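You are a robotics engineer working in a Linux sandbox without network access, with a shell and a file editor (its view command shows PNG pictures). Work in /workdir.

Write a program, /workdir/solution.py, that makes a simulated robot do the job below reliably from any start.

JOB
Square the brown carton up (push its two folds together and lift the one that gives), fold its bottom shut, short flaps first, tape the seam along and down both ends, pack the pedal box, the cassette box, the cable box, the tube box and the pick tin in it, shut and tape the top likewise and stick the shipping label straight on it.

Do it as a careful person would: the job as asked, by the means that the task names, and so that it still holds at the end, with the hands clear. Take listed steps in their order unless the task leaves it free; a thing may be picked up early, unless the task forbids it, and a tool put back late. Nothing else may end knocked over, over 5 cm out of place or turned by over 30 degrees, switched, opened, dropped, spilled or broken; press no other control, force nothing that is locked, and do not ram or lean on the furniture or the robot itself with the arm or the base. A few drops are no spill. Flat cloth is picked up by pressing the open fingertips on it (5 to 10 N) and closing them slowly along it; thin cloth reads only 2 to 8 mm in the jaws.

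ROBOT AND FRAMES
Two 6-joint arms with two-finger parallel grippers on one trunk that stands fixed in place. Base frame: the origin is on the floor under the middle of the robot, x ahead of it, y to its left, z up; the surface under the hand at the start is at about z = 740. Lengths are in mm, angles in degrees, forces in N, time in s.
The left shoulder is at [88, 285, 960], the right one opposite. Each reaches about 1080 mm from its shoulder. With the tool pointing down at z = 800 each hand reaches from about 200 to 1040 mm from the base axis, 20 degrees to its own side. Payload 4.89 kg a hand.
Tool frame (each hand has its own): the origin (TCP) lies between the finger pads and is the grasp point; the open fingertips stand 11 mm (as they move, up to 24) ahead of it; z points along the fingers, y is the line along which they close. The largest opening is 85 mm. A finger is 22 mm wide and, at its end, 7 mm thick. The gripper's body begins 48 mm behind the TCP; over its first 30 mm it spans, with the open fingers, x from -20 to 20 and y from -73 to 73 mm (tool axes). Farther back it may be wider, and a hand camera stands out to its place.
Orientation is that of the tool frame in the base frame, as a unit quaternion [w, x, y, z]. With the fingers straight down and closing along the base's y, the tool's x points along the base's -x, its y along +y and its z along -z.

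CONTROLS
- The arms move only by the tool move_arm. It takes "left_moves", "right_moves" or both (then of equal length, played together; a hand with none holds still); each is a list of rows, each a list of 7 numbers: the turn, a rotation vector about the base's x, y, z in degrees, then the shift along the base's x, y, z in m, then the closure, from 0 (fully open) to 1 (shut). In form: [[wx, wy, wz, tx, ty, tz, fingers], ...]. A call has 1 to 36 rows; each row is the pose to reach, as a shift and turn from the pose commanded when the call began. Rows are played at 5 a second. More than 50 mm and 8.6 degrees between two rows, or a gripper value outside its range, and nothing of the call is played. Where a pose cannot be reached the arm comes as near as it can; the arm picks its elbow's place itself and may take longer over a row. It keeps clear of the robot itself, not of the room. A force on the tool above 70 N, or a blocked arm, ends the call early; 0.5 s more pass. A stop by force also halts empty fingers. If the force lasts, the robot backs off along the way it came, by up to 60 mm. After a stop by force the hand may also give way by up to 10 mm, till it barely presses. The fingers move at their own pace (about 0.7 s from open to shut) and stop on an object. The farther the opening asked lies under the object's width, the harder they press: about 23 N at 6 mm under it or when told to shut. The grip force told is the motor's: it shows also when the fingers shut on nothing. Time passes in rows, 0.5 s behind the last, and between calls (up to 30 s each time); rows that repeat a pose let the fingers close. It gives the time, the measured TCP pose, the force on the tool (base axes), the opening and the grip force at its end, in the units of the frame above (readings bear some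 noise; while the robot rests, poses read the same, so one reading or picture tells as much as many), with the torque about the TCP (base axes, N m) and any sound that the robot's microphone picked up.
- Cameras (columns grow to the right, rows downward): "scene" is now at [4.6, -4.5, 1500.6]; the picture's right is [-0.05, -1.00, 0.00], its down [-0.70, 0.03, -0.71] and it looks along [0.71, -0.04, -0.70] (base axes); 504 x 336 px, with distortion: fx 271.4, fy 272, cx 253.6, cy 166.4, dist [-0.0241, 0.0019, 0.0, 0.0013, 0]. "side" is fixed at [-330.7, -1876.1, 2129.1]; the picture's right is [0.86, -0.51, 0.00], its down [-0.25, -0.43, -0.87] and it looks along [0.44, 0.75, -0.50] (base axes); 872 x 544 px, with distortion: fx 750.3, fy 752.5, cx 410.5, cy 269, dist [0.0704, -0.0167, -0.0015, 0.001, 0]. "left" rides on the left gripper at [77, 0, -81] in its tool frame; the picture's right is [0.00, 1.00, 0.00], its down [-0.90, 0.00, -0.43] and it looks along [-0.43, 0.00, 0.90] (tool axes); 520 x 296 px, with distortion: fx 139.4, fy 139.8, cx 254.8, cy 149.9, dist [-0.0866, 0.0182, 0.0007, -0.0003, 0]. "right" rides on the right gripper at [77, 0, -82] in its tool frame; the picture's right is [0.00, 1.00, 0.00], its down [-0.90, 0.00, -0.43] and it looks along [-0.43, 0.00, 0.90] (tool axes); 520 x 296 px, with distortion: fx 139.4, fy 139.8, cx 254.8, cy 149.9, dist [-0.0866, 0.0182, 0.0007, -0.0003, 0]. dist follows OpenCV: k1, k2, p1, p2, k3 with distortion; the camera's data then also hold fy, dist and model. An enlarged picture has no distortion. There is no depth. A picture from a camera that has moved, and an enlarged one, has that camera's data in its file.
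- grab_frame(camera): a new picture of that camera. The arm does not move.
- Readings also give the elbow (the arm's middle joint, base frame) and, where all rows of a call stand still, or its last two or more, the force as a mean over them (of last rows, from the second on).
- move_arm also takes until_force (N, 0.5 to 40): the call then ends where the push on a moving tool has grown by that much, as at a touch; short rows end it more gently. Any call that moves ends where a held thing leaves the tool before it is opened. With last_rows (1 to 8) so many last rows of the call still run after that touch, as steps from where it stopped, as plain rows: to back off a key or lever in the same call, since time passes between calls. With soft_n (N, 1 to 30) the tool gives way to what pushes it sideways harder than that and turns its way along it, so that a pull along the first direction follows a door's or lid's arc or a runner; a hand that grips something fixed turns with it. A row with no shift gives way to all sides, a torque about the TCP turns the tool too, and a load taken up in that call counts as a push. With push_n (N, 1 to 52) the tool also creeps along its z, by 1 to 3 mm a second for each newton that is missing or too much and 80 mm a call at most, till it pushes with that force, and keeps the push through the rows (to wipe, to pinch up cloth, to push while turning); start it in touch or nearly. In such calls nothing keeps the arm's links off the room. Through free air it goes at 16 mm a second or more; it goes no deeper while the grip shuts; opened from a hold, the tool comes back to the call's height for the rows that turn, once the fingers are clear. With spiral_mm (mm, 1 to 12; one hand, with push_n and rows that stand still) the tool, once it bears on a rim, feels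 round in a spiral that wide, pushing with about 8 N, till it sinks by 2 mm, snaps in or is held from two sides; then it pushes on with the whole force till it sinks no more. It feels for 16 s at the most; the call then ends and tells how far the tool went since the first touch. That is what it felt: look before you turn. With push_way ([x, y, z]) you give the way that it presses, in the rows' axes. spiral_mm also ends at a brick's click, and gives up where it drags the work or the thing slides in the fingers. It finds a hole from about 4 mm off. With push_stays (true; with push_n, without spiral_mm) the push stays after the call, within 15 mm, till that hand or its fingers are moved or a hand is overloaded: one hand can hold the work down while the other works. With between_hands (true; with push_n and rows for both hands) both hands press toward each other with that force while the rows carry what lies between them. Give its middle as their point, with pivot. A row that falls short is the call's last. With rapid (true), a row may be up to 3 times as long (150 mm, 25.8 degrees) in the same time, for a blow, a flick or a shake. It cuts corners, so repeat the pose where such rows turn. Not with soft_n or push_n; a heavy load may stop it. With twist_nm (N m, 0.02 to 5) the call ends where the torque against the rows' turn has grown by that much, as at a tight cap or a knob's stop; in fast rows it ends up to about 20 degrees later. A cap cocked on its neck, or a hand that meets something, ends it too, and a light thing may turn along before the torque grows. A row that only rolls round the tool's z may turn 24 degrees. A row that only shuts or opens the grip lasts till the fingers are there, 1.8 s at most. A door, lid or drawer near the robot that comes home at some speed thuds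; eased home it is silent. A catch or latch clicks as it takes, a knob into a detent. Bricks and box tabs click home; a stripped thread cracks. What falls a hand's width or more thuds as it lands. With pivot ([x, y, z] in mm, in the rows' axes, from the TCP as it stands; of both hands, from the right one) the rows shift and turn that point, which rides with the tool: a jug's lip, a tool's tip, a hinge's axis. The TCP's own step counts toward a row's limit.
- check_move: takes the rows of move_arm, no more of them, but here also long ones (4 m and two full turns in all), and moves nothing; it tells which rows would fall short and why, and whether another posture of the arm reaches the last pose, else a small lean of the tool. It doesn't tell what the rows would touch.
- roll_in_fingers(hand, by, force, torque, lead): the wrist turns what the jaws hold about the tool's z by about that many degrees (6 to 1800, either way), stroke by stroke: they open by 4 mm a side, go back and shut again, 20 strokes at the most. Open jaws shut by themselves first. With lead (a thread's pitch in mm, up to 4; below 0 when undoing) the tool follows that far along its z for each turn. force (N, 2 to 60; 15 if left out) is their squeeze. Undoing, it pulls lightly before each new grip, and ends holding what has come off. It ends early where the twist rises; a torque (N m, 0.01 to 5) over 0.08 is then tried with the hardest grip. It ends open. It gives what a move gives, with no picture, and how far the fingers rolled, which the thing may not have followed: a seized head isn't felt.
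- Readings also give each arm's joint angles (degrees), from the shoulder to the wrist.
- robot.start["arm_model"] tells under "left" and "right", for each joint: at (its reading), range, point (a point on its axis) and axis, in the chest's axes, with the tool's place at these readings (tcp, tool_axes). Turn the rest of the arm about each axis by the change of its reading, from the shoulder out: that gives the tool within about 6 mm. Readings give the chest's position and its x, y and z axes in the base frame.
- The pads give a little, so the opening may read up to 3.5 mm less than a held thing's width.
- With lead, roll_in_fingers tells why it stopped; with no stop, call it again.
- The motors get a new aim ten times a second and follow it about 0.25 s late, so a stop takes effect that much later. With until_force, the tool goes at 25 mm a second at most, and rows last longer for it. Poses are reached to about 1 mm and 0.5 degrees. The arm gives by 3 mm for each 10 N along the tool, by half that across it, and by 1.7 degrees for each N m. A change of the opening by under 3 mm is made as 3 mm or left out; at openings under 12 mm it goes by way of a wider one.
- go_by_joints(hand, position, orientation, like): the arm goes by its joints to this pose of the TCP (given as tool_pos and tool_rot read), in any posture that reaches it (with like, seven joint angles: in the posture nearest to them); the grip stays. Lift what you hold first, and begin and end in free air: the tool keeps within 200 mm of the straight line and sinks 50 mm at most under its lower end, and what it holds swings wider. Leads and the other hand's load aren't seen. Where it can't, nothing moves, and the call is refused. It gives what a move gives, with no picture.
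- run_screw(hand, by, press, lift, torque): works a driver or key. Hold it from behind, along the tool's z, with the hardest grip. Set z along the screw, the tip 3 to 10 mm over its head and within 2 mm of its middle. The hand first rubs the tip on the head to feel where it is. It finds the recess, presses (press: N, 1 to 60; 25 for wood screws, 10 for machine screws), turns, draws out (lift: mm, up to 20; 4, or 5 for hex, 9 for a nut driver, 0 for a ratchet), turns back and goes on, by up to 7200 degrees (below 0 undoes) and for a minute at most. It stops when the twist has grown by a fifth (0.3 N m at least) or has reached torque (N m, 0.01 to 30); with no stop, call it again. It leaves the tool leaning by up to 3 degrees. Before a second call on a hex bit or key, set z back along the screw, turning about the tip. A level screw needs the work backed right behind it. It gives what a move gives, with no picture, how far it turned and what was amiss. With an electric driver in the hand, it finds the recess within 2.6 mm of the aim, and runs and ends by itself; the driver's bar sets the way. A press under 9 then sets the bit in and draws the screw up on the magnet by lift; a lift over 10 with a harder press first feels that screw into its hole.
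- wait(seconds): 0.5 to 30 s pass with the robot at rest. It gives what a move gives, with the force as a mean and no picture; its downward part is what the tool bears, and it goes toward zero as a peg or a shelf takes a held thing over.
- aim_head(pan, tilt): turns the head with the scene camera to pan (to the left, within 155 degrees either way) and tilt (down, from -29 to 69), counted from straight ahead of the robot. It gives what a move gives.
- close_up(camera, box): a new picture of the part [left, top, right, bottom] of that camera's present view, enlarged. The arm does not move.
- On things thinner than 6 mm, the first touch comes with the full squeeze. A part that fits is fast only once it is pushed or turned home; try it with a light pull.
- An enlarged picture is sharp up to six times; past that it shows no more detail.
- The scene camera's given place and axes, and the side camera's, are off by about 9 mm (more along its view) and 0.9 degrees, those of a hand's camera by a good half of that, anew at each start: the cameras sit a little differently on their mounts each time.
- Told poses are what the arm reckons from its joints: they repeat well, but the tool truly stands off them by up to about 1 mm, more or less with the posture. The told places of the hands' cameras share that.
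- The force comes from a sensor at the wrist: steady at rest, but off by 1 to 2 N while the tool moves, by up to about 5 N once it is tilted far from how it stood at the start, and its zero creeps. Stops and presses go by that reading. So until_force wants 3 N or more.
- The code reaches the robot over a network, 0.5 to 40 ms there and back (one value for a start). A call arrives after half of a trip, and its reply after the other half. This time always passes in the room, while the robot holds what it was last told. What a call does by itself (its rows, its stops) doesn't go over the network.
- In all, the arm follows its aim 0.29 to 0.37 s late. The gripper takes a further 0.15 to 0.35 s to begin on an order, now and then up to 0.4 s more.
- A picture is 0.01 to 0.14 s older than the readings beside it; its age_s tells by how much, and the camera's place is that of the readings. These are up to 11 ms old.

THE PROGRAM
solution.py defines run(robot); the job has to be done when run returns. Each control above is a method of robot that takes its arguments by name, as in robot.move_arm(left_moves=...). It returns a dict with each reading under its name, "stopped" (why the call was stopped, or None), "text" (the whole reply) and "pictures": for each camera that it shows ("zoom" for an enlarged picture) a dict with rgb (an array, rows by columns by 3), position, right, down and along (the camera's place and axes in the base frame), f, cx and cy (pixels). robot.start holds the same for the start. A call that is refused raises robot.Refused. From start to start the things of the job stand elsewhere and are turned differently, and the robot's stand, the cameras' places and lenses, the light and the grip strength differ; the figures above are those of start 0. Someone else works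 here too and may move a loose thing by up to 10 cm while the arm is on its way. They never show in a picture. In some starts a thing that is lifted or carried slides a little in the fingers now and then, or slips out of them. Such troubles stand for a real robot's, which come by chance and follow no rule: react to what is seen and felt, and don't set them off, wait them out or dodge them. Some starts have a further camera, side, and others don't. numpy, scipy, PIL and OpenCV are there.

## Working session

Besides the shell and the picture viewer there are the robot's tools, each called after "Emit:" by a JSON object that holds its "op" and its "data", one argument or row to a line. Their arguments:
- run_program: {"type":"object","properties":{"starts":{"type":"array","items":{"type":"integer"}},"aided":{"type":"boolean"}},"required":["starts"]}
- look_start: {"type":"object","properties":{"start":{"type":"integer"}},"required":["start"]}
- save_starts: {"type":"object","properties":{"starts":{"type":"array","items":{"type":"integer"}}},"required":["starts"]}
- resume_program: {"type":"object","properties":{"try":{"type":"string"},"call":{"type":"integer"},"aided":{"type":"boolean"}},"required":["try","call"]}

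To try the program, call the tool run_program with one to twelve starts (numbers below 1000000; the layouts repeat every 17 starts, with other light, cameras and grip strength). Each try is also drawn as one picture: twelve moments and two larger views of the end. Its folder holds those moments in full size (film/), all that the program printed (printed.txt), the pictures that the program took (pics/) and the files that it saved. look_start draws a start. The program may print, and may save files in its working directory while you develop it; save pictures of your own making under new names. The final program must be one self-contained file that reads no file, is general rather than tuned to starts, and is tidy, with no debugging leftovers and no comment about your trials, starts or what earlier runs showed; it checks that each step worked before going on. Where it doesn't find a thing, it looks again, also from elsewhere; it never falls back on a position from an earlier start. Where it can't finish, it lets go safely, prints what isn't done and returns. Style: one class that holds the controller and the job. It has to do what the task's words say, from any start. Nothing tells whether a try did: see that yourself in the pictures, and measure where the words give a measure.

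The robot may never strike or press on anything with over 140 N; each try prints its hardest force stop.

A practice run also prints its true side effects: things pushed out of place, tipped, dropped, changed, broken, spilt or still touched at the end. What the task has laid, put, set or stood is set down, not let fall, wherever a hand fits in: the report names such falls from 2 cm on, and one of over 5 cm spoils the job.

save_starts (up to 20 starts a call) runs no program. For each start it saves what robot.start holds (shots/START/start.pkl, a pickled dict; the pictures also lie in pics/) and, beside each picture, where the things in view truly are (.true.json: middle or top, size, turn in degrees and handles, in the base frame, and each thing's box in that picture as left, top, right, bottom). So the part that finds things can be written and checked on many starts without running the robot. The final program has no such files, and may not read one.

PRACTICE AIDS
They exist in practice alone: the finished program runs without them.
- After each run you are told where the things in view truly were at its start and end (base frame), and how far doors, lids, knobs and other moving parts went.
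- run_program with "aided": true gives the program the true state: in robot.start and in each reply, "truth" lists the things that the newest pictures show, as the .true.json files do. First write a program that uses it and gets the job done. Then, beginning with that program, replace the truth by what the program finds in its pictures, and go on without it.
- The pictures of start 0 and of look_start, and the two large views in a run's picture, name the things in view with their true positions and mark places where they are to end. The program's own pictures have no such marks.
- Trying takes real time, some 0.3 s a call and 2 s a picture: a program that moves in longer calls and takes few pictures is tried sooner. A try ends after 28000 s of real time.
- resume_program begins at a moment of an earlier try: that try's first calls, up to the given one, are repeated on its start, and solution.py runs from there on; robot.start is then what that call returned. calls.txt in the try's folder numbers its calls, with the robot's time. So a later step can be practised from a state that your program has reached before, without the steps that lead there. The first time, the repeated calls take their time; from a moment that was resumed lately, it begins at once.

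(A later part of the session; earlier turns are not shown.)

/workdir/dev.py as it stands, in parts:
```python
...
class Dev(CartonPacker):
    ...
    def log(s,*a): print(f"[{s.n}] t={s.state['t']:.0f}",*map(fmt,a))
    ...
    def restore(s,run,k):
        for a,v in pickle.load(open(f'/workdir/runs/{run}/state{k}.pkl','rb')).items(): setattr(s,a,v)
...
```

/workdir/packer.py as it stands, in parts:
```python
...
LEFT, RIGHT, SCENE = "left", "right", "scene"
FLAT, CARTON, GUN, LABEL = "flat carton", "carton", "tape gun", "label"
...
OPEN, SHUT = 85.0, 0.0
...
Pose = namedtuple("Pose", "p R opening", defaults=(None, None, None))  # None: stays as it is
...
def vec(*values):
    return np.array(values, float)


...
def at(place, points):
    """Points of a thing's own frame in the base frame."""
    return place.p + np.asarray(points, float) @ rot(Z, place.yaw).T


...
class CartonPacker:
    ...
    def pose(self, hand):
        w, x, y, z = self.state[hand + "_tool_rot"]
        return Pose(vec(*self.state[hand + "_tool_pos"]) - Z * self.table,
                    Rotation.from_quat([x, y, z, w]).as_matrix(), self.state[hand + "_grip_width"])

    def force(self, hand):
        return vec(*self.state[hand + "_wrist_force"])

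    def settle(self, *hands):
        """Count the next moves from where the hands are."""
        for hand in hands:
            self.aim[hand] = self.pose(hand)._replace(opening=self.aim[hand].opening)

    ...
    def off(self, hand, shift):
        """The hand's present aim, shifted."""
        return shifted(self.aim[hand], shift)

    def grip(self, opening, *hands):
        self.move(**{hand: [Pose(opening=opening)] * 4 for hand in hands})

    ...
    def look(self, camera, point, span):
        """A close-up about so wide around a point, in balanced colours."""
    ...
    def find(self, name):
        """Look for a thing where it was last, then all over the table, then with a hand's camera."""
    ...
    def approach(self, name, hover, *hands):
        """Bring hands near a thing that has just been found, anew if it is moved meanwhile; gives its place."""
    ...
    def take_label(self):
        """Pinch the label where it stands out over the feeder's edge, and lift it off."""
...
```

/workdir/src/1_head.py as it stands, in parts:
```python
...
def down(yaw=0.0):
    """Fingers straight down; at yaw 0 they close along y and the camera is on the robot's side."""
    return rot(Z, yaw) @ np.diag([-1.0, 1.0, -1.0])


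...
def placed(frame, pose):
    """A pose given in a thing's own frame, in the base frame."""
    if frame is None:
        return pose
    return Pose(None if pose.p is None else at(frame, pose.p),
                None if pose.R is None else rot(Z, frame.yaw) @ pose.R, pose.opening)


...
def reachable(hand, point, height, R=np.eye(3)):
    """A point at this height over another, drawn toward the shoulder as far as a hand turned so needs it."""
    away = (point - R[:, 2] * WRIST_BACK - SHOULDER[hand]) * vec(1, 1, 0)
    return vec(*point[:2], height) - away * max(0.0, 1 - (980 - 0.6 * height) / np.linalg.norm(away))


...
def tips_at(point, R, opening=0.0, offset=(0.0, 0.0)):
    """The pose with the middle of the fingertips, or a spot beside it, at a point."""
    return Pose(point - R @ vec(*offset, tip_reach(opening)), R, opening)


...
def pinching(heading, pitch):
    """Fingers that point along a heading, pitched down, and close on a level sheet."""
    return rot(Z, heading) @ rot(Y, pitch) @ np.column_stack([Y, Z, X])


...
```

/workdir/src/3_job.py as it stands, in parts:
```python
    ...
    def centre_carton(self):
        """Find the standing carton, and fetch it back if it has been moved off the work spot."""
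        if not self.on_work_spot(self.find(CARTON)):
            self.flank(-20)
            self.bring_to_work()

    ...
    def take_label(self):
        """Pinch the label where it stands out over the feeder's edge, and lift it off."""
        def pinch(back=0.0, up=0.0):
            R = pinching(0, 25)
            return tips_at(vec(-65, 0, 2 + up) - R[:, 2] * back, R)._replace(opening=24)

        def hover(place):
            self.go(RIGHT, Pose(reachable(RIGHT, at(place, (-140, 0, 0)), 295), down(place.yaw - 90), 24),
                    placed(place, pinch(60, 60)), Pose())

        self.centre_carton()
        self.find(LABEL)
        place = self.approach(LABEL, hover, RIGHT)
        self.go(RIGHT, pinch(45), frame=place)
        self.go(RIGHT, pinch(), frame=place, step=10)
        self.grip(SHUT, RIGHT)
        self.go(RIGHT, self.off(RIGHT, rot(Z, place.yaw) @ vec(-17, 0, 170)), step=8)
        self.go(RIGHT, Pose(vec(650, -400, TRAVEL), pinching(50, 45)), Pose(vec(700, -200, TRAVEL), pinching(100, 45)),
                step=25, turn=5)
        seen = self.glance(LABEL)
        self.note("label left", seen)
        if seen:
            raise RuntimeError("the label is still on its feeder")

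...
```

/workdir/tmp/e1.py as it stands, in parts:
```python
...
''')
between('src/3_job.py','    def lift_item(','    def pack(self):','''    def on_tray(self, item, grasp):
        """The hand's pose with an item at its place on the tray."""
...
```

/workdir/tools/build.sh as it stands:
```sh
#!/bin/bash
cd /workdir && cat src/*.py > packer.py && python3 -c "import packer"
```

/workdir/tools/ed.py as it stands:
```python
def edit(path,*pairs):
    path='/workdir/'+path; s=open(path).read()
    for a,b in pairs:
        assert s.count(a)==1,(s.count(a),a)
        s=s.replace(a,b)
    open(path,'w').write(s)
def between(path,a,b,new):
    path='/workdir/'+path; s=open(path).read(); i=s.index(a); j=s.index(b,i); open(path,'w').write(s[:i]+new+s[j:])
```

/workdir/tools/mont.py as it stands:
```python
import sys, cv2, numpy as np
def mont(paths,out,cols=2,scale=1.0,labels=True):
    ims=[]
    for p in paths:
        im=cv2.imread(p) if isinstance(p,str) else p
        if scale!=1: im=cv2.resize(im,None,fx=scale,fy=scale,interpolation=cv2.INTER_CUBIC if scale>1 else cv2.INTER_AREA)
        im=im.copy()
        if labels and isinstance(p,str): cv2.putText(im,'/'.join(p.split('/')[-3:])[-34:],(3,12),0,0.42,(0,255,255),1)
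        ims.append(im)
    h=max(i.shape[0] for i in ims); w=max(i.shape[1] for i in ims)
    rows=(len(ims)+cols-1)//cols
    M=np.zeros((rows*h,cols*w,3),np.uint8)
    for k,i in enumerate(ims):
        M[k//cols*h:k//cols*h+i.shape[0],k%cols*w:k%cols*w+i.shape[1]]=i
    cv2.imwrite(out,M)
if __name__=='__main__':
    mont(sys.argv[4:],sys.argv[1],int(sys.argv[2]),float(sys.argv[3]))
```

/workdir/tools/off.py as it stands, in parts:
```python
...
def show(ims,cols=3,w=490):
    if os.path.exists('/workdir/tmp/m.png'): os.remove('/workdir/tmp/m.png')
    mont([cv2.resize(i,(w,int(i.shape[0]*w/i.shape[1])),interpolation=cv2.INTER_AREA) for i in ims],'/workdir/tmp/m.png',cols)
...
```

```bash
cd /workdir; cp packer.py tmp/packer_072.py; for r in 43 45 46 47 49 50; do echo "== $r"; grep -hE "tape \(|label|gun grip|cut|held|square " runs/072_start$r/notes.txt | grep -v glance | cut -d' ' -f3- | tr '\n' ';' | cut -c1-900; echo; done; grep -n -B6 -A14 "glance tube" runs/072_start45/notes.txt | sed -n '/t=5/,$p' | head -40 | cut -c1-150
```

```text
== 43
square [ 3.4 -1.2  0. ] 1.81 0.91 8.7;DONE 1 square the carton up real 157 (wall 91.0);held 14.7 -1.20 ([-3.9 -4.1  0. ] 0.62);gun grip [-0.1 -1.9  2.8  0.4] [0.4 1.4 1.2 0. ];cut 41 [-0.3 -5.8  1.1];gun grip [-0.1 -1.9  2.8  0.4] [ 1.1 -0.4  1.1 -0.4];tape (1.00 1.00 1.00);held 13.9 -1.80 ([-3.6  3.2  0. ] 0.44);gun grip [-1.  -2.4  2.  -0.2] [0.1 1.4 2.5 0.6];cut 41 [ 0.6 -4.8  0.4];gun grip [-1.  -2.4  2.  -0.2] [0.2 0.5 2.  0.2];tape (1.00 1.00 1.00);label left None;label ([-37.2   6.8 105.5] -0.06 0.99);DONE 8 stick the label on real 1191 (wall 88.9);

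== 45
square [4.2 2.  0. ] 2.9 0.93 8.5;DONE 1 square the carton up real 180 (wall 90.6);held 12.9 -1.10 ([-3.7 -4.9  0. ] 0.06);gun grip [ 1.2 -0.5  3.   0.5] [ 1.9 -0.9 -1.2 -1. ];cut 41 [-0.8 -6.  -0.2];gun grip [ 1.2 -0.5  3.   0.5] [ 0.2 -2.2  1.6 -0.8];tape (1.00 1.00 1.00);held 14.4 -2.00 ([-1.8  1.9  0. ] 0.06);gun grip [ 2.2  0.   3.1 -0.4] [ 0.5 -1.8 -0.1  0.6];cut 44 [ 0.7 -5.5 -0.4];gun grip [ 2.2  0.   3.1 -0.4] [-0.2 -3.2  1.8 -1. ];tape (1.00 1.00 1.00);label left None;label ([-36.8   8.2 105.5] 0.44 0.99);DONE 8 stick the label on real 1296 (wall 88.8);

== 46
square [ 4.6 -1.8  0. ] 2.1 0.86 9.3;DONE 1 square the carton up real 172 (wall 90.1);held 13.9 -1.30 ([-0.9 -7.   0. ] 1.31);gun grip [-0.5 -1.2  1.  -0.4] [ 0.9 -1.   0.9  0.8];cut 41 [-1.7 -4.6 -0.4];gun grip [-0.5 -1.2  1.  -0.4] [ 0.9 -2.   2.1 -1.1];tape (1.00 1.00 1.00);held 14.9 -1.80 ([-3.4  2.4  0. ] 0.31);gun grip [ 0.6 -1.   0.5 -0.2] [ 1.1 -0.8  0.   0.1];cut 44 [-0.4 -5.9 -0.2];gun grip [ 0.6 -1.   0.5 -0.2] [ 0.4 -1.9  2.5 -0.9];tape (1.00 1.00 1.00);label left None;label ([-38.1   9.  105.5] 0.50 0.99);DONE 8 stick the label on real 1311 (wall 88.4);

== 47
square [ 4.6 -0.9  0. ] 3.4 0.95 7.2;DONE 1 square the carton up real 159 (wall 90.1);held 14.4 -0.70 ([-0.9 -5.7  0. ] 0.50);gun grip [ 1.6 -1.1  2.2 -0.1] [0.6 0.8 1.8 0.1];cut 41 [-0.1 -5.9 -1.4];gun grip [ 1.6 -1.1  2.2 -0.1] [ 0.1 -0.6  2.1  0.8];tape (1.00 1.00 1.00);held 14.8 -1.50 ([-2.5  2.7  0. ] 1.38);gun grip [ 0.5 -1.   2.8 -0.2] [ 0.4  0.5  1.1 -0.1];cut 41 [-0.5 -5.1  0.7];gun grip [ 0.5 -1.   2.8 -0.2] [ 1.  -0.2  0.8 -0.2];tape (1.00 1.00 1.00);label left None;label ([-37.5   6.9 105.5] -0.06 0.99);DONE 8 stick the label on real 1247 (wall 88.8);

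== 49
square [ 5.9 -2.   0. ] 3.2 0.91 10.8;DONE 1 square the carton up real 146 (wall 90.3);held 13.9 -1.10 ([-1.5 -6.7  0. ] 0.19);gun grip [ 0.1 -1.8  1.   0. ] [ 2.6 -0.6 -0.5 -0.5];cut 41 [-0.3 -5.6  0.2];gun grip [ 0.1 -1.8  1.   0. ] [ 1.  -1.6  1.2 -0.1];tape (1.00 1.00 1.00);held 13.7 -1.70 ([ 0.4 -0.1  0. ] 0.62);gun grip [ 2.1 -1.1  0.2 -0.8] [ 1.5 -1.5  0.5  0.8];cut 41 [-0.8 -5.7  0.3];gun grip [ 2.1 -1.1  0.2 -0.8] [ 0.6 -2.   0.8 -0.2];tape (1.00 1.00 1.00);label left None;label ([-35.3   8.6 105.5] 0.00 0.99);DONE 8 stick the label on real 1184 (wall 88.4);

== 50
square [9.  0.9 0. ] 3.1 0.94 10.1;DONE 1 square the carton up real 155 (wall 90.2);held 14.1 -0.80 ([-3.9  2.4  0. ] 3.5);gun grip [ 0.  -1.4  1.4 -0.2] [-0.6  0.9  1.1  0.1];cut 44 [-0.4 -5.8  0.4];gun grip [ 0.  -1.4  1.4 -0.2] [-0.5 -0.2  1.6  0.4];tape (1.00 1.00 1.00);held 13.9 -1.30 ([-0.5  1.3  0. ] 1.50);gun grip [-0.6 -1.4  1.5 -0.6] [-0.5  1.2  0.5  0.5];cut 44 [ 1.  -5.3  0.1];gun grip [-0.6 -1.4  1.5 -0.6] [-0.4  0.   1.5  0.6];tape (1.00 1.00 1.00);label left None;label ([-36.    4.3 105.5] 0.44 0.98);DONE 8 stick the label on real 1117 (wall 87.6);

1-[7] t=5 glance tape gun (697,-385,2.4) 0.90
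2-[9] t=5 glance label (907,-541,15.0) 0.92
3-[11] t=5 glance pedal box (716,250,-86.6) 0.94
4-[13] t=5 glance cassette box (803,252,88.9) 0.95
5-[15] t=5 glance cable box (895,242,-85.2) 0.92
6:[17] t=5 glance tube box (745,360,-0.8) 0.91
7-[19] t=5 glance pick tin (879,352,4.4) 0.87
8-[39] t=21 glance label (909,-540,14.8) 0.91
9-[40] t=21 glance pedal box (716,251,-86.6) 0.94
10-[41] t=21 glance cassette box (803,251,87.6) 0.94
11-[42] t=21 glance cable box (896,242,-85.0) 0.92
12:[43] t=21 glance tube box (745,360,-0.9) 0.91
13-[44] t=21 glance pick tin (879,353,4.5) 0.86
14-[44] t=21 mounts [  2.    5.7 -20.8   0.2  -0.2  -0.2   4.8  -0.   -0.7  -0.   -0.3   0.3  -1.6  -1.4  -4.9   0.2  -0.   -0.3]
15-[46] t=21 glance flat carton (792,-71,28.9) 0.97
16-[47] t=21 glance tape gun (700,-390,2.4) 0.92
17-[48] t=21 glance label (914,-549,15.0) 0.93
18-[57] t=38 DONE 0 look the table over real 57 (wall 2.0)
19-[59] t=38 glance tape gun (700,-390,2.6) 0.92
20-[60] t=38 glance label (914,-549,15.0) 0.93
21-[62] t=38 glance flat carton (792,-71,29.2) 0.98
22-[64] t=43 glance flat carton (791,-69,29.9) 0.35
23-[76] t=60 glance flat carton (735,-57,5.2) 0.91
24-[78] t=64 glance flat carton (722,51,6.0) 0.17
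25-[87] t=76 glance flat carton (722,-52,2.2) 0.82
26-[89] t=79 glance flat carton (723,-52,1.3) 0.84
--
92-[323] t=524 glance carton (717,-28,51.3) 0.84
93-[326] t=531 cable box [ 12. -27.  21.] -17.0 5.7 [-0.2  1.5 -2.9] 49.7
94-[338] t=542 inspect pedal box [ 9.1 62.1 27. ] (110 55 40) [0.  0.  0.1] 0.96
95-[338] t=542 inspect cassette box [  5.8 -80.1  42.4] (112 36 72) [ 0.   0.  -0.3] 1.00
96-[338] t=542 inspect cable box [  9.8 -17.1  18.2] (90 50 30) [ 0.   0.  -4.3] 0.66
97-[341] t=550 glance carton (717,-28,51.2) 0.91
98:[342] t=550 glance tube box (740,370,-0.4) 0.95
99:[344] t=553 glance tube box (742,370,-0.7) 0.95
100-[352] t=565 glance carton (717,-28,51.2) 0.89
101-[362] t=573 inspect pedal box [ 9.2 61.7 27.3] (110 55 40) [0.  0.  0.1] 0.94
102-[362] t=573 inspect cassette box [  6.1 -80.3  42.4] (112 36 72) [ 0.   0.  -0.2] 1.00
103-[362] t=573 inspect cable box [ 10.  -17.5  17.7] (90 50 30) [  0.    0.  176.3] 0.67
104-[371] t=584 inspect tube box [273.7 173.4  20.4] (85 36 36) [  0.    0.  124.7] 0.99
```

View /workdir/runs/072_start49/film.png

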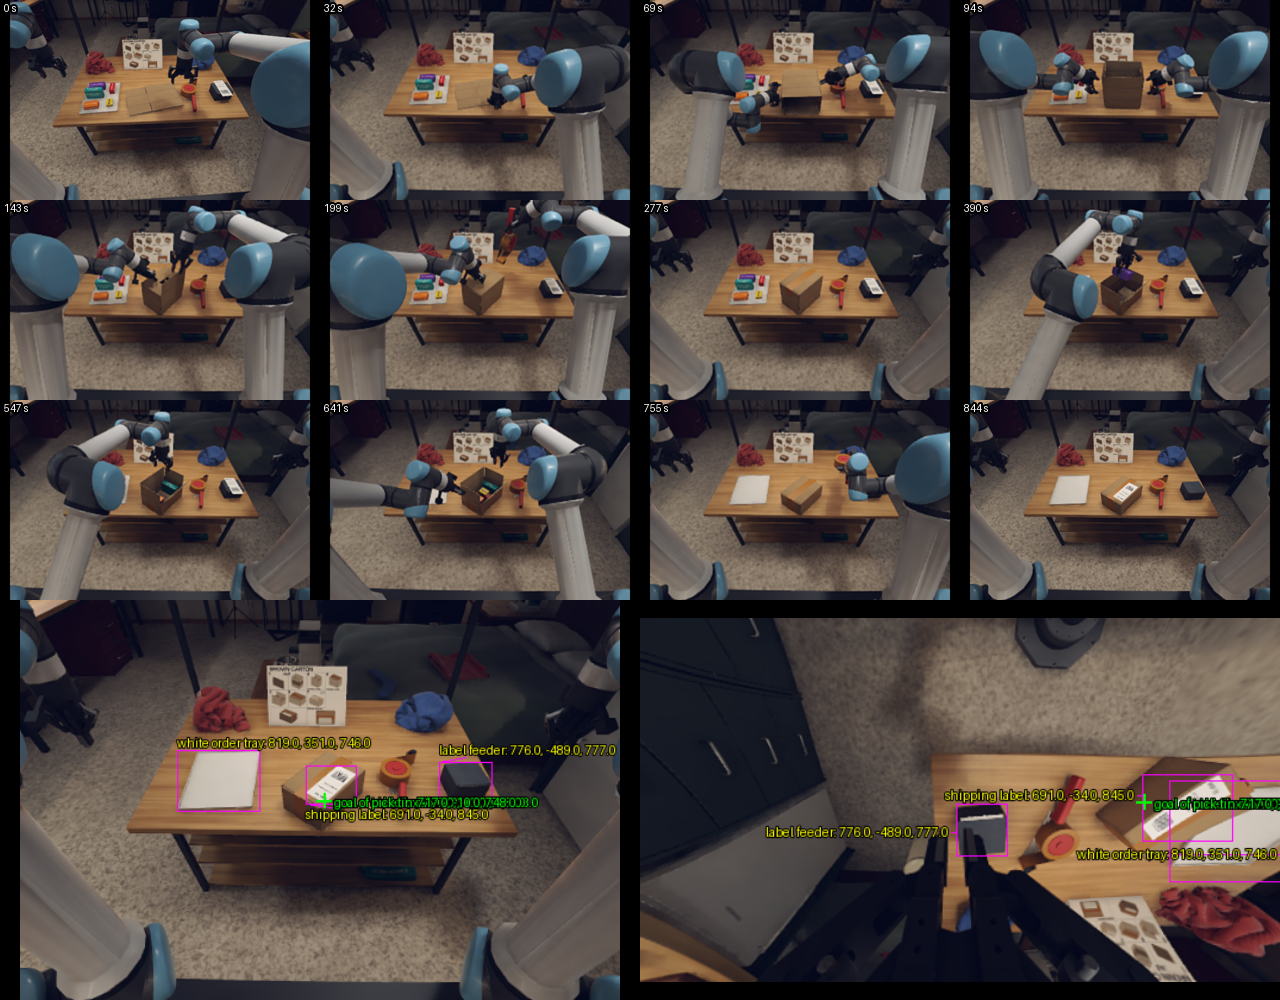

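```bash
cd /workdir && grep -n "label" runs/072_start49/notes.txt | tail -8; grep DONE runs/072_start49/notes.txt | tail -2; sed -n '495,512p' runs/072_start49/calls.txt; grep -h "glance label" runs/072_start50/notes.txt | tail -4;  grep -h "glance label" runs/072_start45/notes.txt | tail -4; ls runs/072_start49 runs/072_start49/film
```

```text
17:[48] t=21 glance label (788,-487,5.0) 0.99
20:[58] t=36 glance label (787,-487,5.0) 0.99
154:[499] t=781 glance label (787,-487,5.0) 0.99
155:[501] t=786 glance label (787,-487,5.0) 0.99
156:[507] t=801 glance label
157:[507] t=801 label left None
160:[533] t=844 label ([-35.3   8.6 105.5] 0.00 0.99)
161:[533] t=844 DONE 8 stick the label on real 1184 (wall 88.4)
[497] t=781 DONE 7 tape the top real 1108 (wall 88.4)
[533] t=844 DONE 8 stick the label on real 1184 (wall 88.4)
495 778.3 s move_arm
496 781.1 s move_arm
497 781.1 s close_up
498 781.1 s close_up
499 781.2 s close_up
500 786.0 s move_arm
501 786.0 s close_up
502 787.9 s move_arm
503 789.5 s move_arm
504 791.5 s move_arm
505 796.4 s move_arm
506 801.0 s move_arm
507 801.0 s close_up
508 801.0 s close_up
509 803.6 s move_arm
510 809.2 s move_arm
511 812.8 s move_arm
512 814.2 s move_arm
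[57] t=37 glance label (881,-489,4.5) 0.98
[448] t=710 glance label (881,-489,4.0) 0.97
[450] t=715 glance label (882,-489,4.5) 0.95
[456] t=730 glance label
[60] t=38 glance label (914,-549,15.0) 0.93
[530] t=857 glance label (914,-549,14.5) 0.95
[532] t=862 glance label (914,-549,14.5) 0.96
[538] t=877 glance label
runs/072_start49:
calls.txt
film
film.png
notes.txt
pics
printed.txt
solution.py
state0.pkl
state1.pkl
state2.pkl
state3.pkl
state4.pkl
state5.pkl
state6.pkl
state7.pkl
state8.pkl

runs/072_start49/film:
00_0s.png
01_32s.png
02_69s.png
03_94s.png
04_143s.png
05_199s.png
06_277s.png
07_390s.png
08_547s.png
09_641s.png
10_755s.png
11_844s.png
```

```bash
cd /workdir && cat > solution.py <<'EOF'
import sys; sys.path.insert(0,'/workdir')
from dev import *
class T(Dev):
    on=False
    def call(s,control,**a):
        r=super().call(control,**a)
        if s.on and control=='move_arm':
            s.on=False; n=s.n; v=s.look(SCENE,s.places[LABEL].p-X*50,300); cv2.imwrite(f'tr_{n:03d}.png',v.rgb[...,::-1].clip(0,255))
            v=s.look(RIGHT,s.pose(RIGHT).p,200); cv2.imwrite(f'th_{n:03d}.png',v.rgb[...,::-1].clip(0,255)); s.on=True
            s.log(s.pose(RIGHT).p,s.pose(RIGHT).opening,s.force(RIGHT),s.T.get('label feeder',{}).get('centre'),s.T.get('shipping label',{}).get('centre'))
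        return r
def run(robot):
    s=T(robot); s.restore('072_start49',7); s.settle(LEFT,RIGHT); s.on=True; s.log(s.table)
    s.take_label(); print({k:s.T[k] for k in ('label feeder',)})
EOF
```

```text
(no output)
```

Emit:
{"op": "resume_program", "data": {
  "try": "072_start50",
  "call": 446,
  "aided": true
}}

```text
start 50: the program crashed; ended at 730 s after 28 calls; force stops 0; side effects: none; picture: runs/073_start50/film.png
truly, at the start (base frame, mm): pedal box middle [912.0, 374.0, 764.0], turned -106.0 degrees; brown carton inside top [723.0, 18.0, 818.0], turned -54.0 degrees; cassette box middle [827.0, 403.0, 780.0], turned -111.0 degrees; cable box middle [740.0, 444.0, 759.0], turned -105.0 degrees; tube box middle [847.0, 278.0, 762.0], turned -21.0 degrees; pick tin middle [717.0, 330.0, 755.0], turned -15.0 degrees; shipping label middle [881.0, -488.0, 815.0], turned -85.0 degrees; brown carton left bottom flap middle [669.0, 22.0, 748.0], turned to 0.0 degrees (shut 90.0, open 0.0); brown carton front bottom flap middle [687.0, -8.0, 742.0], turned to 0.0 degrees (shut 90.0, open 0.0); brown carton back bottom flap middle [776.0, -129.0, 751.0], turned to 0.0 degrees (shut 90.0, open 0.0); brown carton left wall middle [738.0, 73.0, 748.0], turned to 2.0 degrees (shut 90.0, open 0.0); white order tray middle [809.0, 367.0, 746.0], turned -109.0 degrees; brown carton back wall middle [848.0, -76.0, 751.0], turned to 178.0 degrees (shut 90.0, open 0.0); brown carton left top flap middle [806.0, 123.0, 748.0], turned to 0.0 degrees (shut 90.0, open 0.0); brown carton right wall middle [869.0, -104.0, 744.0], turned to 2.0 degrees (shut 90.0, open 0.0)
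truly, at the end (base frame, mm): pedal box middle [677.0, 28.0, 767.0], turned -132.0 degrees; brown carton inside top [718.0, -15.0, 748.0], turned -42.0 degrees; cassette box middle [783.0, -69.0, 783.0], turned -132.0 degrees; cable box middle [740.0, -29.0, 761.0], turned -132.0 degrees; tube box middle [673.0, 33.0, 805.0], turned 48.0 degrees; pick tin middle [743.0, -29.0, 787.0], turned 49.0 degrees; shipping label middle [881.0, -488.0, 815.0], turned -85.0 degrees; brown carton back top flap middle [697.0, -48.0, 843.0], turned to 90.2 degrees (shut 90.0, open 0.0); brown carton right top flap middle [774.0, -68.0, 839.0], turned to 90.0 degrees (shut 90.0, open 0.0); brown carton back wall middle [672.0, -77.0, 792.0], turned to 92.4 degrees (shut 90.0, open 0.0); brown carton right wall middle [804.0, -92.0, 792.0], turned to 87.6 degrees (shut 90.0, open 0.0); brown carton front top flap middle [744.0, 13.0, 843.0], turned to 90.3 degrees (shut 90.0, open 0.0); brown carton left top flap middle [667.0, 33.0, 839.0], turned to 90.0 degrees (shut 90.0, open 0.0); red tape gun middle [806.0, -311.0, 769.0], turned -15.0 degrees; brown carton back bottom flap middle [697.0, -48.0, 742.0], turned to 90.0 degrees (shut 90.0, open 0.0); brown carton left wall middle [637.0, 57.0, 792.0], turned to 87.6 degrees (shut 90.0, open 0.0)
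truly, parts that move: brown carton left bottom flap turns from 90 (shut) to 0 (open) degrees: 0 at the start, 0 to 99.6 on the way, 89.7 at the end; brown carton front bottom flap turns from 90 (shut) to 0 (open) degrees: 0 at the start, 0 to 90.3 on the way, 90 at the end; brown carton back bottom flap turns from 90 (shut) to 0 (open) degrees: 0 at the start, 0 to 90.3 on the way, 90 at the end; brown carton left wall turns from 90 (shut) to 0 (open) degrees: 2 at the start, 2 to 92.4 on the way, 87.6 at the end; brown carton back wall turns from 90 (shut) to 0 (open) degrees: 178 at the start, 87.6 to 178 on the way, 92.4 at the end; brown carton left top flap turns from 90 (shut) to 0 (open) degrees: 0 at the start, 0 to 98 on the way, 90 at the end; brown carton right wall turns from 90 (shut) to 0 (open) degrees: 2 at the start, 2 to 92.4 on the way, 87.6 at the end; brown carton front top flap turns from 90 (shut) to 0 (open) degrees: 0 at the start, 0 to 90.3 on the way, 90.3 at the end
[0] t=710 740.2
[ WARN:0@782.189] global loadsave.cpp:1063 imwrite_ Unsupported depth image for selected encoder is fallbacked to CV_8U.
[6] t=715 [ 723.2 -490.6  173.1] 23.9 [ 2.  -0.8  1.2] (884.0 -488.0 777.0) (881.0 -488.0 815.0)
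[11] t=716 [ 737.1 -489.2  106.4] 23.9 [ 2.8 -0.6  1.1] (884.0 -488.0 777.0) (881.0 -488.0 815.0)
[15] t=718 [ 777.2 -485.5   87. ] 23.9 [ 2.3 -0.9  1.1] (884.0 -488.0 777.0) (881.0 -488.0 815.0)
[19] t=720 [ 777.2 -485.6   87. ] 0.00 [ 2.3 -0.9  1.1] (884.0 -488.0 777.0) (881.0 -488.0 815.0)
[23] t=725 [ 760.2 -486.8  257.5] 0.00 [ 2.5 -1.1  0.7] (884.0 -488.0 777.0) (881.0 -488.0 815.0)
[27] t=730 [ 699.8 -200.2  300.1] 0.00 [ 0.3 -1.3 -0.5] (884.0 -488.0 777.0) (881.0 -488.0 815.0)
Traceback (most recent call last):
  File "solution.py", line 14, in run
    s.take_label(); print({k:s.T[k] for k in ('label feeder',)})
    ~~~~~~~~~~~~^^
  File "/workdir/packer.py", line 1720, in take_label
    raise RuntimeError("the label is still on its feeder")
RuntimeError: the label is still on its feeder
```

```bash
cd /workdir && sed -i "s/072_start49/072_start50/" solution.py
```

```text
(no output)
```

Emit:
{"op": "resume_program", "data": {
  "try": "072_start50",
  "call": 446,
  "aided": true
}}

```text
start 50: the program ran to its end; ended at 731 s after 28 calls; force stops 0; side effects: wj label is still touched; picture: runs/074_start50/film.png
truly, at the start (base frame, mm): pedal box middle [912.0, 374.0, 764.0], turned -106.0 degrees; brown carton inside top [723.0, 18.0, 818.0], turned -54.0 degrees; cassette box middle [827.0, 403.0, 780.0], turned -111.0 degrees; cable box middle [740.0, 444.0, 759.0], turned -105.0 degrees; tube box middle [847.0, 278.0, 762.0], turned -21.0 degrees; pick tin middle [717.0, 330.0, 755.0], turned -15.0 degrees; shipping label middle [881.0, -488.0, 815.0], turned -85.0 degrees; brown carton left bottom flap middle [669.0, 22.0, 748.0], turned to 0.0 degrees (shut 90.0, open 0.0); brown carton front bottom flap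 middle [687.0, -8.0, 742.0], turned to 0.0 degrees (shut 90.0, open 0.0); brown carton back bottom flap middle [776.0, -129.0, 751.0], turned to 0.0 degrees (shut 90.0, open 0.0); brown carton left wall middle [738.0, 73.0, 748.0], turned to 2.0 degrees (shut 90.0, open 0.0); white order tray middle [809.0, 367.0, 746.0], turned -109.0 degrees; brown carton back wall middle [848.0, -76.0, 751.0], turned to 178.0 degrees (shut 90.0, open 0.0); brown carton left top flap middle [806.0, 123.0, 748.0], turned to 0.0 degrees (shut 90.0, open 0.0); brown carton right wall middle [869.0, -104.0, 744.0], turned to 2.0 degrees (shut 90.0, open 0.0)
truly, at the end (base frame, mm): brown carton middle [770.0, 42.0, 792.0], turned -42.0 degrees; shipping label middle [694.0, -162.0, 962.0], turned 10.0 degrees; brown carton back top flap middle [697.0, -48.0, 843.0], turned to 90.2 degrees (shut 90.0, open 0.0); brown carton right top flap middle [774.0, -68.0, 839.0], turned to 90.0 degrees (shut 90.0, open 0.0); brown carton back wall middle [672.0, -77.0, 792.0], turned to 92.4 degrees (shut 90.0, open 0.0); brown carton right wall middle [804.0, -92.0, 792.0], turned to 87.6 degrees (shut 90.0, open 0.0); brown carton front top flap middle [744.0, 13.0, 843.0], turned to 90.3 degrees (shut 90.0, open 0.0); brown carton left top flap middle [667.0, 33.0, 839.0], turned to 90.0 degrees (shut 90.0, open 0.0); red tape gun middle [806.0, -311.0, 769.0], turned -15.0 degrees; brown carton left wall middle [637.0, 57.0, 792.0], turned to 87.6 degrees (shut 90.0, open 0.0); label feeder middle [878.0, -488.0, 777.0], turned -85.0 degrees; white order tray middle [809.0, 367.0, 746.0], turned -109.0 degrees
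truly, parts that move: brown carton left bottom flap turns from 90 (shut) to 0 (open) degrees: 0 at the start, 0 to 0 on the way, 0 at the end; brown carton front bottom flap turns from 90 (shut) to 0 (open) degrees: 0 at the start, 0 to 0 on the way, 0 at the end; brown carton back bottom flap turns from 90 (shut) to 0 (open) degrees: 0 at the start, 0 to 0 on the way, 0 at the end; brown carton left wall turns from 90 (shut) to 0 (open) degrees: 2 at the start, 2 to 87.6 on the way, 87.6 at the end; brown carton back wall turns from 90 (shut) to 0 (open) degrees: 178 at the start, 92.4 to 178 on the way, 92.4 at the end; brown carton left top flap turns from 90 (shut) to 0 (open) degrees: 0 at the start, 0 to 90 on the way, 90 at the end; brown carton right wall turns from 90 (shut) to 0 (open) degrees: 2 at the start, 2 to 87.6 on the way, 87.6 at the end; brown carton right top flap turns from 90 (shut) to 0 (open) degrees: 90 at the start, 90 to 90 on the way, 90 at the end
[0] t=710 739.3
[ WARN:0@5.927] global loadsave.cpp:1063 imwrite_ Unsupported depth image for selected encoder is fallbacked to CV_8U.
[6] t=715 [ 740.6 -499.7  172.7] 23.9 [ 1.9 -1.1  1.2] (884.0 -488.0 777.0) (881.0 -488.0 815.0)
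[11] t=716 [ 753.9 -499.   106.4] 23.9 [ 2.7 -0.4  1.2] (884.0 -488.0 777.0) (881.0 -488.0 815.0)
[15] t=718 [ 794.5 -495.8   87. ] 23.9 [ 2.3 -0.9  1. ] (884.0 -488.0 777.0) (881.0 -488.0 815.0)
[19] t=720 [ 796.  -495.7   91.9] 0.80 [ 7.  -1.  10.6] (884.0 -488.0 777.0) (882.0 -488.0 821.0)
[23] t=725 [ 778.1 -497.4  257.3] 0.40 [ 2.3 -1.   0.7] (878.0 -488.0 777.0) (833.0 -492.0 931.0)
[27] t=731 [ 701.  -201.5  300.1] 0.40 [ 0.4 -1.5 -0.4] (878.0 -488.0 777.0) (694.0 -162.0 962.0)
{'label feeder': {'name': 'label feeder', 'centre': [878.0, -488.0, 777.0], 'size': [120.0, 118.0, 75.0], 'yaw': -85.0, 'tilt': 0, 'foot_top_z': [740.0, 815.0], 'stamp': 28}}
```

```bash
cd /workdir && python3 - <<'EOF'
import sys; sys.path.insert(0,'tools')
from off import *
d='runs/074_start50/'
print(sorted(glob.glob(d+'t[rh]_*')))
show([cv2.imread(f) for k in ('tr','th') for f in sorted(glob.glob(d+k+'_*'))[1:4]],3,490)
EOF
```

```text
['runs/074_start50/th_003.png', 'runs/074_start50/th_008.png', 'runs/074_start50/th_012.png', 'runs/074_start50/th_016.png', 'runs/074_start50/th_020.png', 'runs/074_start50/th_024.png', 'runs/074_start50/tr_003.png', 'runs/074_start50/tr_008.png', 'runs/074_start50/tr_012.png', 'runs/074_start50/tr_016.png', 'runs/074_start50/tr_020.png', 'runs/074_start50/tr_024.png']
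```

View /workdir/tmp/m.png

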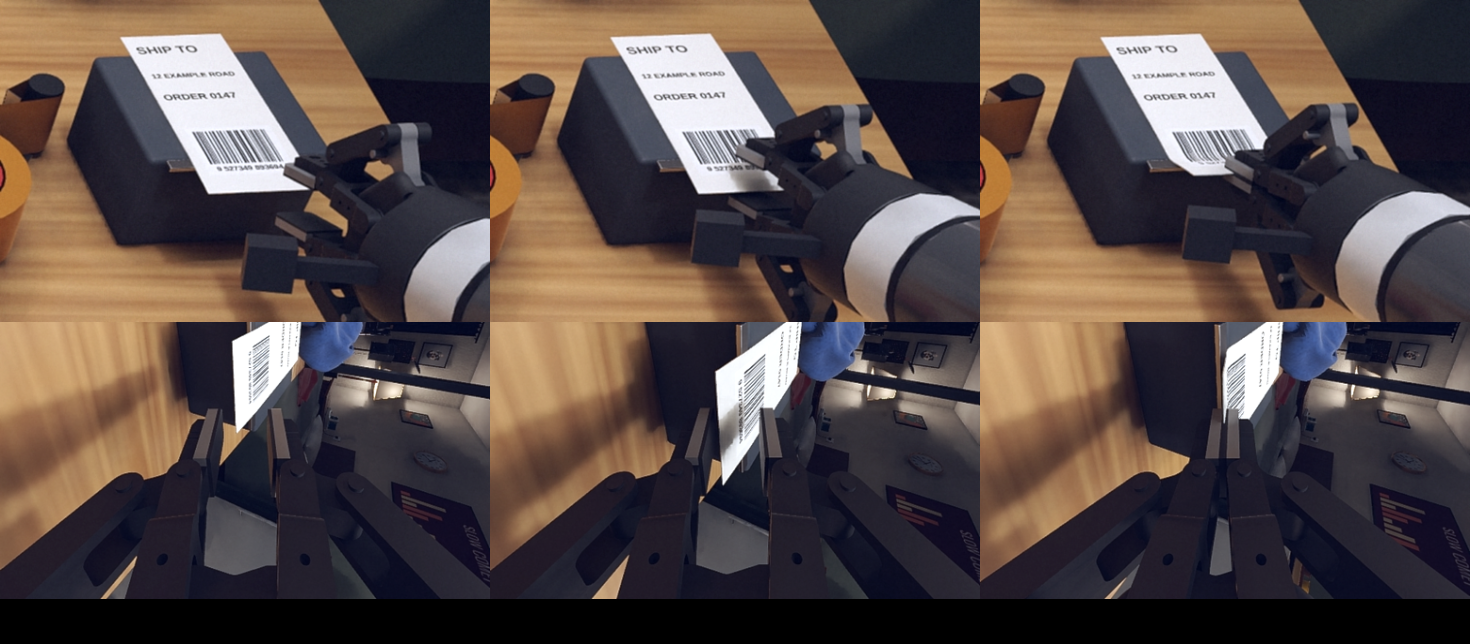

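```bash
cd /workdir && python3 - <<'EOF'
import sys; sys.path.insert(0,'tools')
from ed import *
between('src/3_job.py','        def pinch(back=0.0, up=0.0):','        self.grip(SHUT, RIGHT)\n        self.go(RIGHT, self.off(RIGHT, rot','''        def pinch(back=0.0, up=0.0):
            return tips_at(vec(-66 - back, 0, 6 + up), pinching(0, 25))._replace(opening=36)

        def hover(place):
            self.go(RIGHT, Pose(reachable(RIGHT, at(place, (-140, 0, 0)), 295), down(place.yaw - 90), 36),
                    placed(place, pinch(55, 80)), Pose())

        self.centre_carton()
        self.find(LABEL)
        place = self.approach(LABEL, hover, RIGHT)
        self.go(RIGHT, pinch(40), frame=place)
        self.go(RIGHT, pinch(), frame=place, step=10)
''')
EOF
tools/build.sh; cat > solution.py <<'EOF'
import sys; sys.path.insert(0,'/workdir')
from dev import *
class T(Dev):
    on=False
    def call(s,control,**a):
        r=super().call(control,**a)
        if s.on and control=='move_arm':
            s.on=False; n=s.n; v=s.look(SCENE,s.places[LABEL].p-X*30+Z*40,360); cv2.imwrite(f'tr_{n:03d}.png',v.rgb[...,::-1].clip(0,255).astype(np.uint8)); s.on=True
            s.log(s.pose(RIGHT).p,s.pose(RIGHT).opening,s.force(RIGHT),s.T.get('label feeder',{}).get('centre'),s.T.get('shipping label',{}).get('centre'))
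        return r
    def go(s,hand,*way,**k):
        if k.get('step')==8 and len(way)==1:
            a=s.aim[hand]
            for sh in (.1,.25,.45,.7): super().go(hand,between(a,way[0],sh),**k)
        return super().go(hand,*way,**k)
def run(robot):
    s=T(robot); s.restore('072_start50',7); s.settle(LEFT,RIGHT); s.on=True
    s.take_label()
EOF
```

```text
(no output)
```

Emit:
{"op": "resume_program", "data": {
  "try": "072_start50",
  "call": 446,
  "aided": true
}}

```text
start 50: the program ran to its end; ended at 733 s after 24 calls; force stops 0; side effects: wj label is still touched; picture: runs/075_start50/film.png
truly, at the start (base frame, mm): pedal box middle [912.0, 374.0, 764.0], turned -106.0 degrees; brown carton inside top [723.0, 18.0, 818.0], turned -54.0 degrees; cassette box middle [827.0, 403.0, 780.0], turned -111.0 degrees; cable box middle [740.0, 444.0, 759.0], turned -105.0 degrees; tube box middle [847.0, 278.0, 762.0], turned -21.0 degrees; pick tin middle [717.0, 330.0, 755.0], turned -15.0 degrees; shipping label middle [881.0, -488.0, 815.0], turned -85.0 degrees; brown carton left bottom flap middle [669.0, 22.0, 748.0], turned to 0.0 degrees (shut 90.0, open 0.0); brown carton front bottom flap middle [687.0, -8.0, 742.0], turned to 0.0 degrees (shut 90.0, open 0.0); brown carton back bottom flap middle [776.0, -129.0, 751.0], turned to 0.0 degrees (shut 90.0, open 0.0); brown carton left wall middle [738.0, 73.0, 748.0], turned to 2.0 degrees (shut 90.0, open 0.0); white order tray middle [809.0, 367.0, 746.0], turned -109.0 degrees; brown carton back wall middle [848.0, -76.0, 751.0], turned to 178.0 degrees (shut 90.0, open 0.0); brown carton left top flap middle [806.0, 123.0, 748.0], turned to 0.0 degrees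 (shut 90.0, open 0.0); brown carton right wall middle [869.0, -104.0, 744.0], turned to 2.0 degrees (shut 90.0, open 0.0)
truly, at the end (base frame, mm): brown carton middle [770.0, 42.0, 792.0], turned -42.0 degrees; shipping label middle [693.0, -160.0, 960.0], turned 10.0 degrees; brown carton back top flap middle [697.0, -48.0, 843.0], turned to 90.2 degrees (shut 90.0, open 0.0); brown carton right top flap middle [774.0, -68.0, 839.0], turned to 90.0 degrees (shut 90.0, open 0.0); brown carton back wall middle [672.0, -77.0, 792.0], turned to 92.4 degrees (shut 90.0, open 0.0); brown carton right wall middle [804.0, -92.0, 792.0], turned to 87.6 degrees (shut 90.0, open 0.0); brown carton front top flap middle [744.0, 13.0, 843.0], turned to 90.3 degrees (shut 90.0, open 0.0); brown carton left top flap middle [667.0, 33.0, 839.0], turned to 90.0 degrees (shut 90.0, open 0.0); red tape gun middle [806.0, -311.0, 769.0], turned -15.0 degrees; brown carton left wall middle [637.0, 57.0, 792.0], turned to 87.6 degrees (shut 90.0, open 0.0); label feeder middle [884.0, -488.0, 777.0], turned -85.0 degrees; white order tray middle [809.0, 367.0, 746.0], turned -109.0 degrees
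truly, parts that move: brown carton left bottom flap turns from 90 (shut) to 0 (open) degrees: 0 at the start, 0 to 0 on the way, 0 at the end; brown carton front bottom flap turns from 90 (shut) to 0 (open) degrees: 0 at the start, 0 to 0 on the way, 0 at the end; brown carton back bottom flap turns from 90 (shut) to 0 (open) degrees: 0 at the start, 0 to 0 on the way, 0 at the end; brown carton left wall turns from 90 (shut) to 0 (open) degrees: 2 at the start, 2 to 87.6 on the way, 87.6 at the end; brown carton back wall turns from 90 (shut) to 0 (open) degrees: 178 at the start, 92.4 to 178 on the way, 92.4 at the end; brown carton left top flap turns from 90 (shut) to 0 (open) degrees: 0 at the start, 0 to 90 on the way, 90 at the end; brown carton right wall turns from 90 (shut) to 0 (open) degrees: 2 at the start, 2 to 87.6 on the way, 87.6 at the end; brown carton right top flap turns from 90 (shut) to 0 (open) degrees: 90 at the start, 90 to 90 on the way, 90 at the end
[4] t=715 [ 739.2 -499.8  171.8] 35.9 [ 2.  -1.   1.2] (884.0 -488.0 777.0) (881.0 -488.0 815.0)
[7] t=716 [ 754.2 -498.2   91.4] 35.9 [ 2.6 -0.6  1.1] (884.0 -488.0 777.0) (881.0 -488.0 815.0)
[9] t=718 [ 793.9 -495.7   91.6] 35.9 [ 2.2 -0.9  0.7] (884.0 -488.0 777.0) (881.0 -488.0 815.0)
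[11] t=720 [ 794.9 -495.7   93.4] 0.40 [ 4.4 -1.7  4.1] (884.0 -488.0 777.0) (883.0 -488.0 822.0)
[13] t=721 [ 791.8 -495.9  107.9] 0.40 [ 2.2 -0.6  0.7] (884.0 -488.0 777.0) (879.0 -488.0 829.0)
[15] t=723 [ 789.5 -495.7  133.4] 0.40 [ 2.3 -0.8  0.6] (884.0 -488.0 777.0) (874.0 -488.0 841.0)
[17] t=724 [ 786.4 -496.4  167.6] 0.40 [ 2.1 -0.9  0.5] (884.0 -488.0 777.0) (863.0 -490.0 859.0)
[19] t=726 [ 782.2 -496.5  210.2] 0.40 [ 2.3 -0.8  0.8] (884.0 -488.0 777.0) (839.0 -491.0 884.0)
[21] t=728 [ 776.7 -496.7  261. ] 0.40 [ 2.6 -1.2  0.6] (884.0 -488.0 777.0) (833.0 -491.0 934.0)
[23] t=733 [ 700.5 -200.   300.5] 0.40 [ 0.2 -1.4 -0.7] (884.0 -488.0 777.0) (693.0 -159.0 961.0)
```

```bash
cd /workdir && python3 - <<'EOF'
import sys; sys.path.insert(0,'tools')
from off import *
d='runs/075_start50/'
show([cv2.imread(f) for f in sorted(glob.glob(d+'tr_*'))[3:9]],3,490)
EOF
```

```text
(no output)
```

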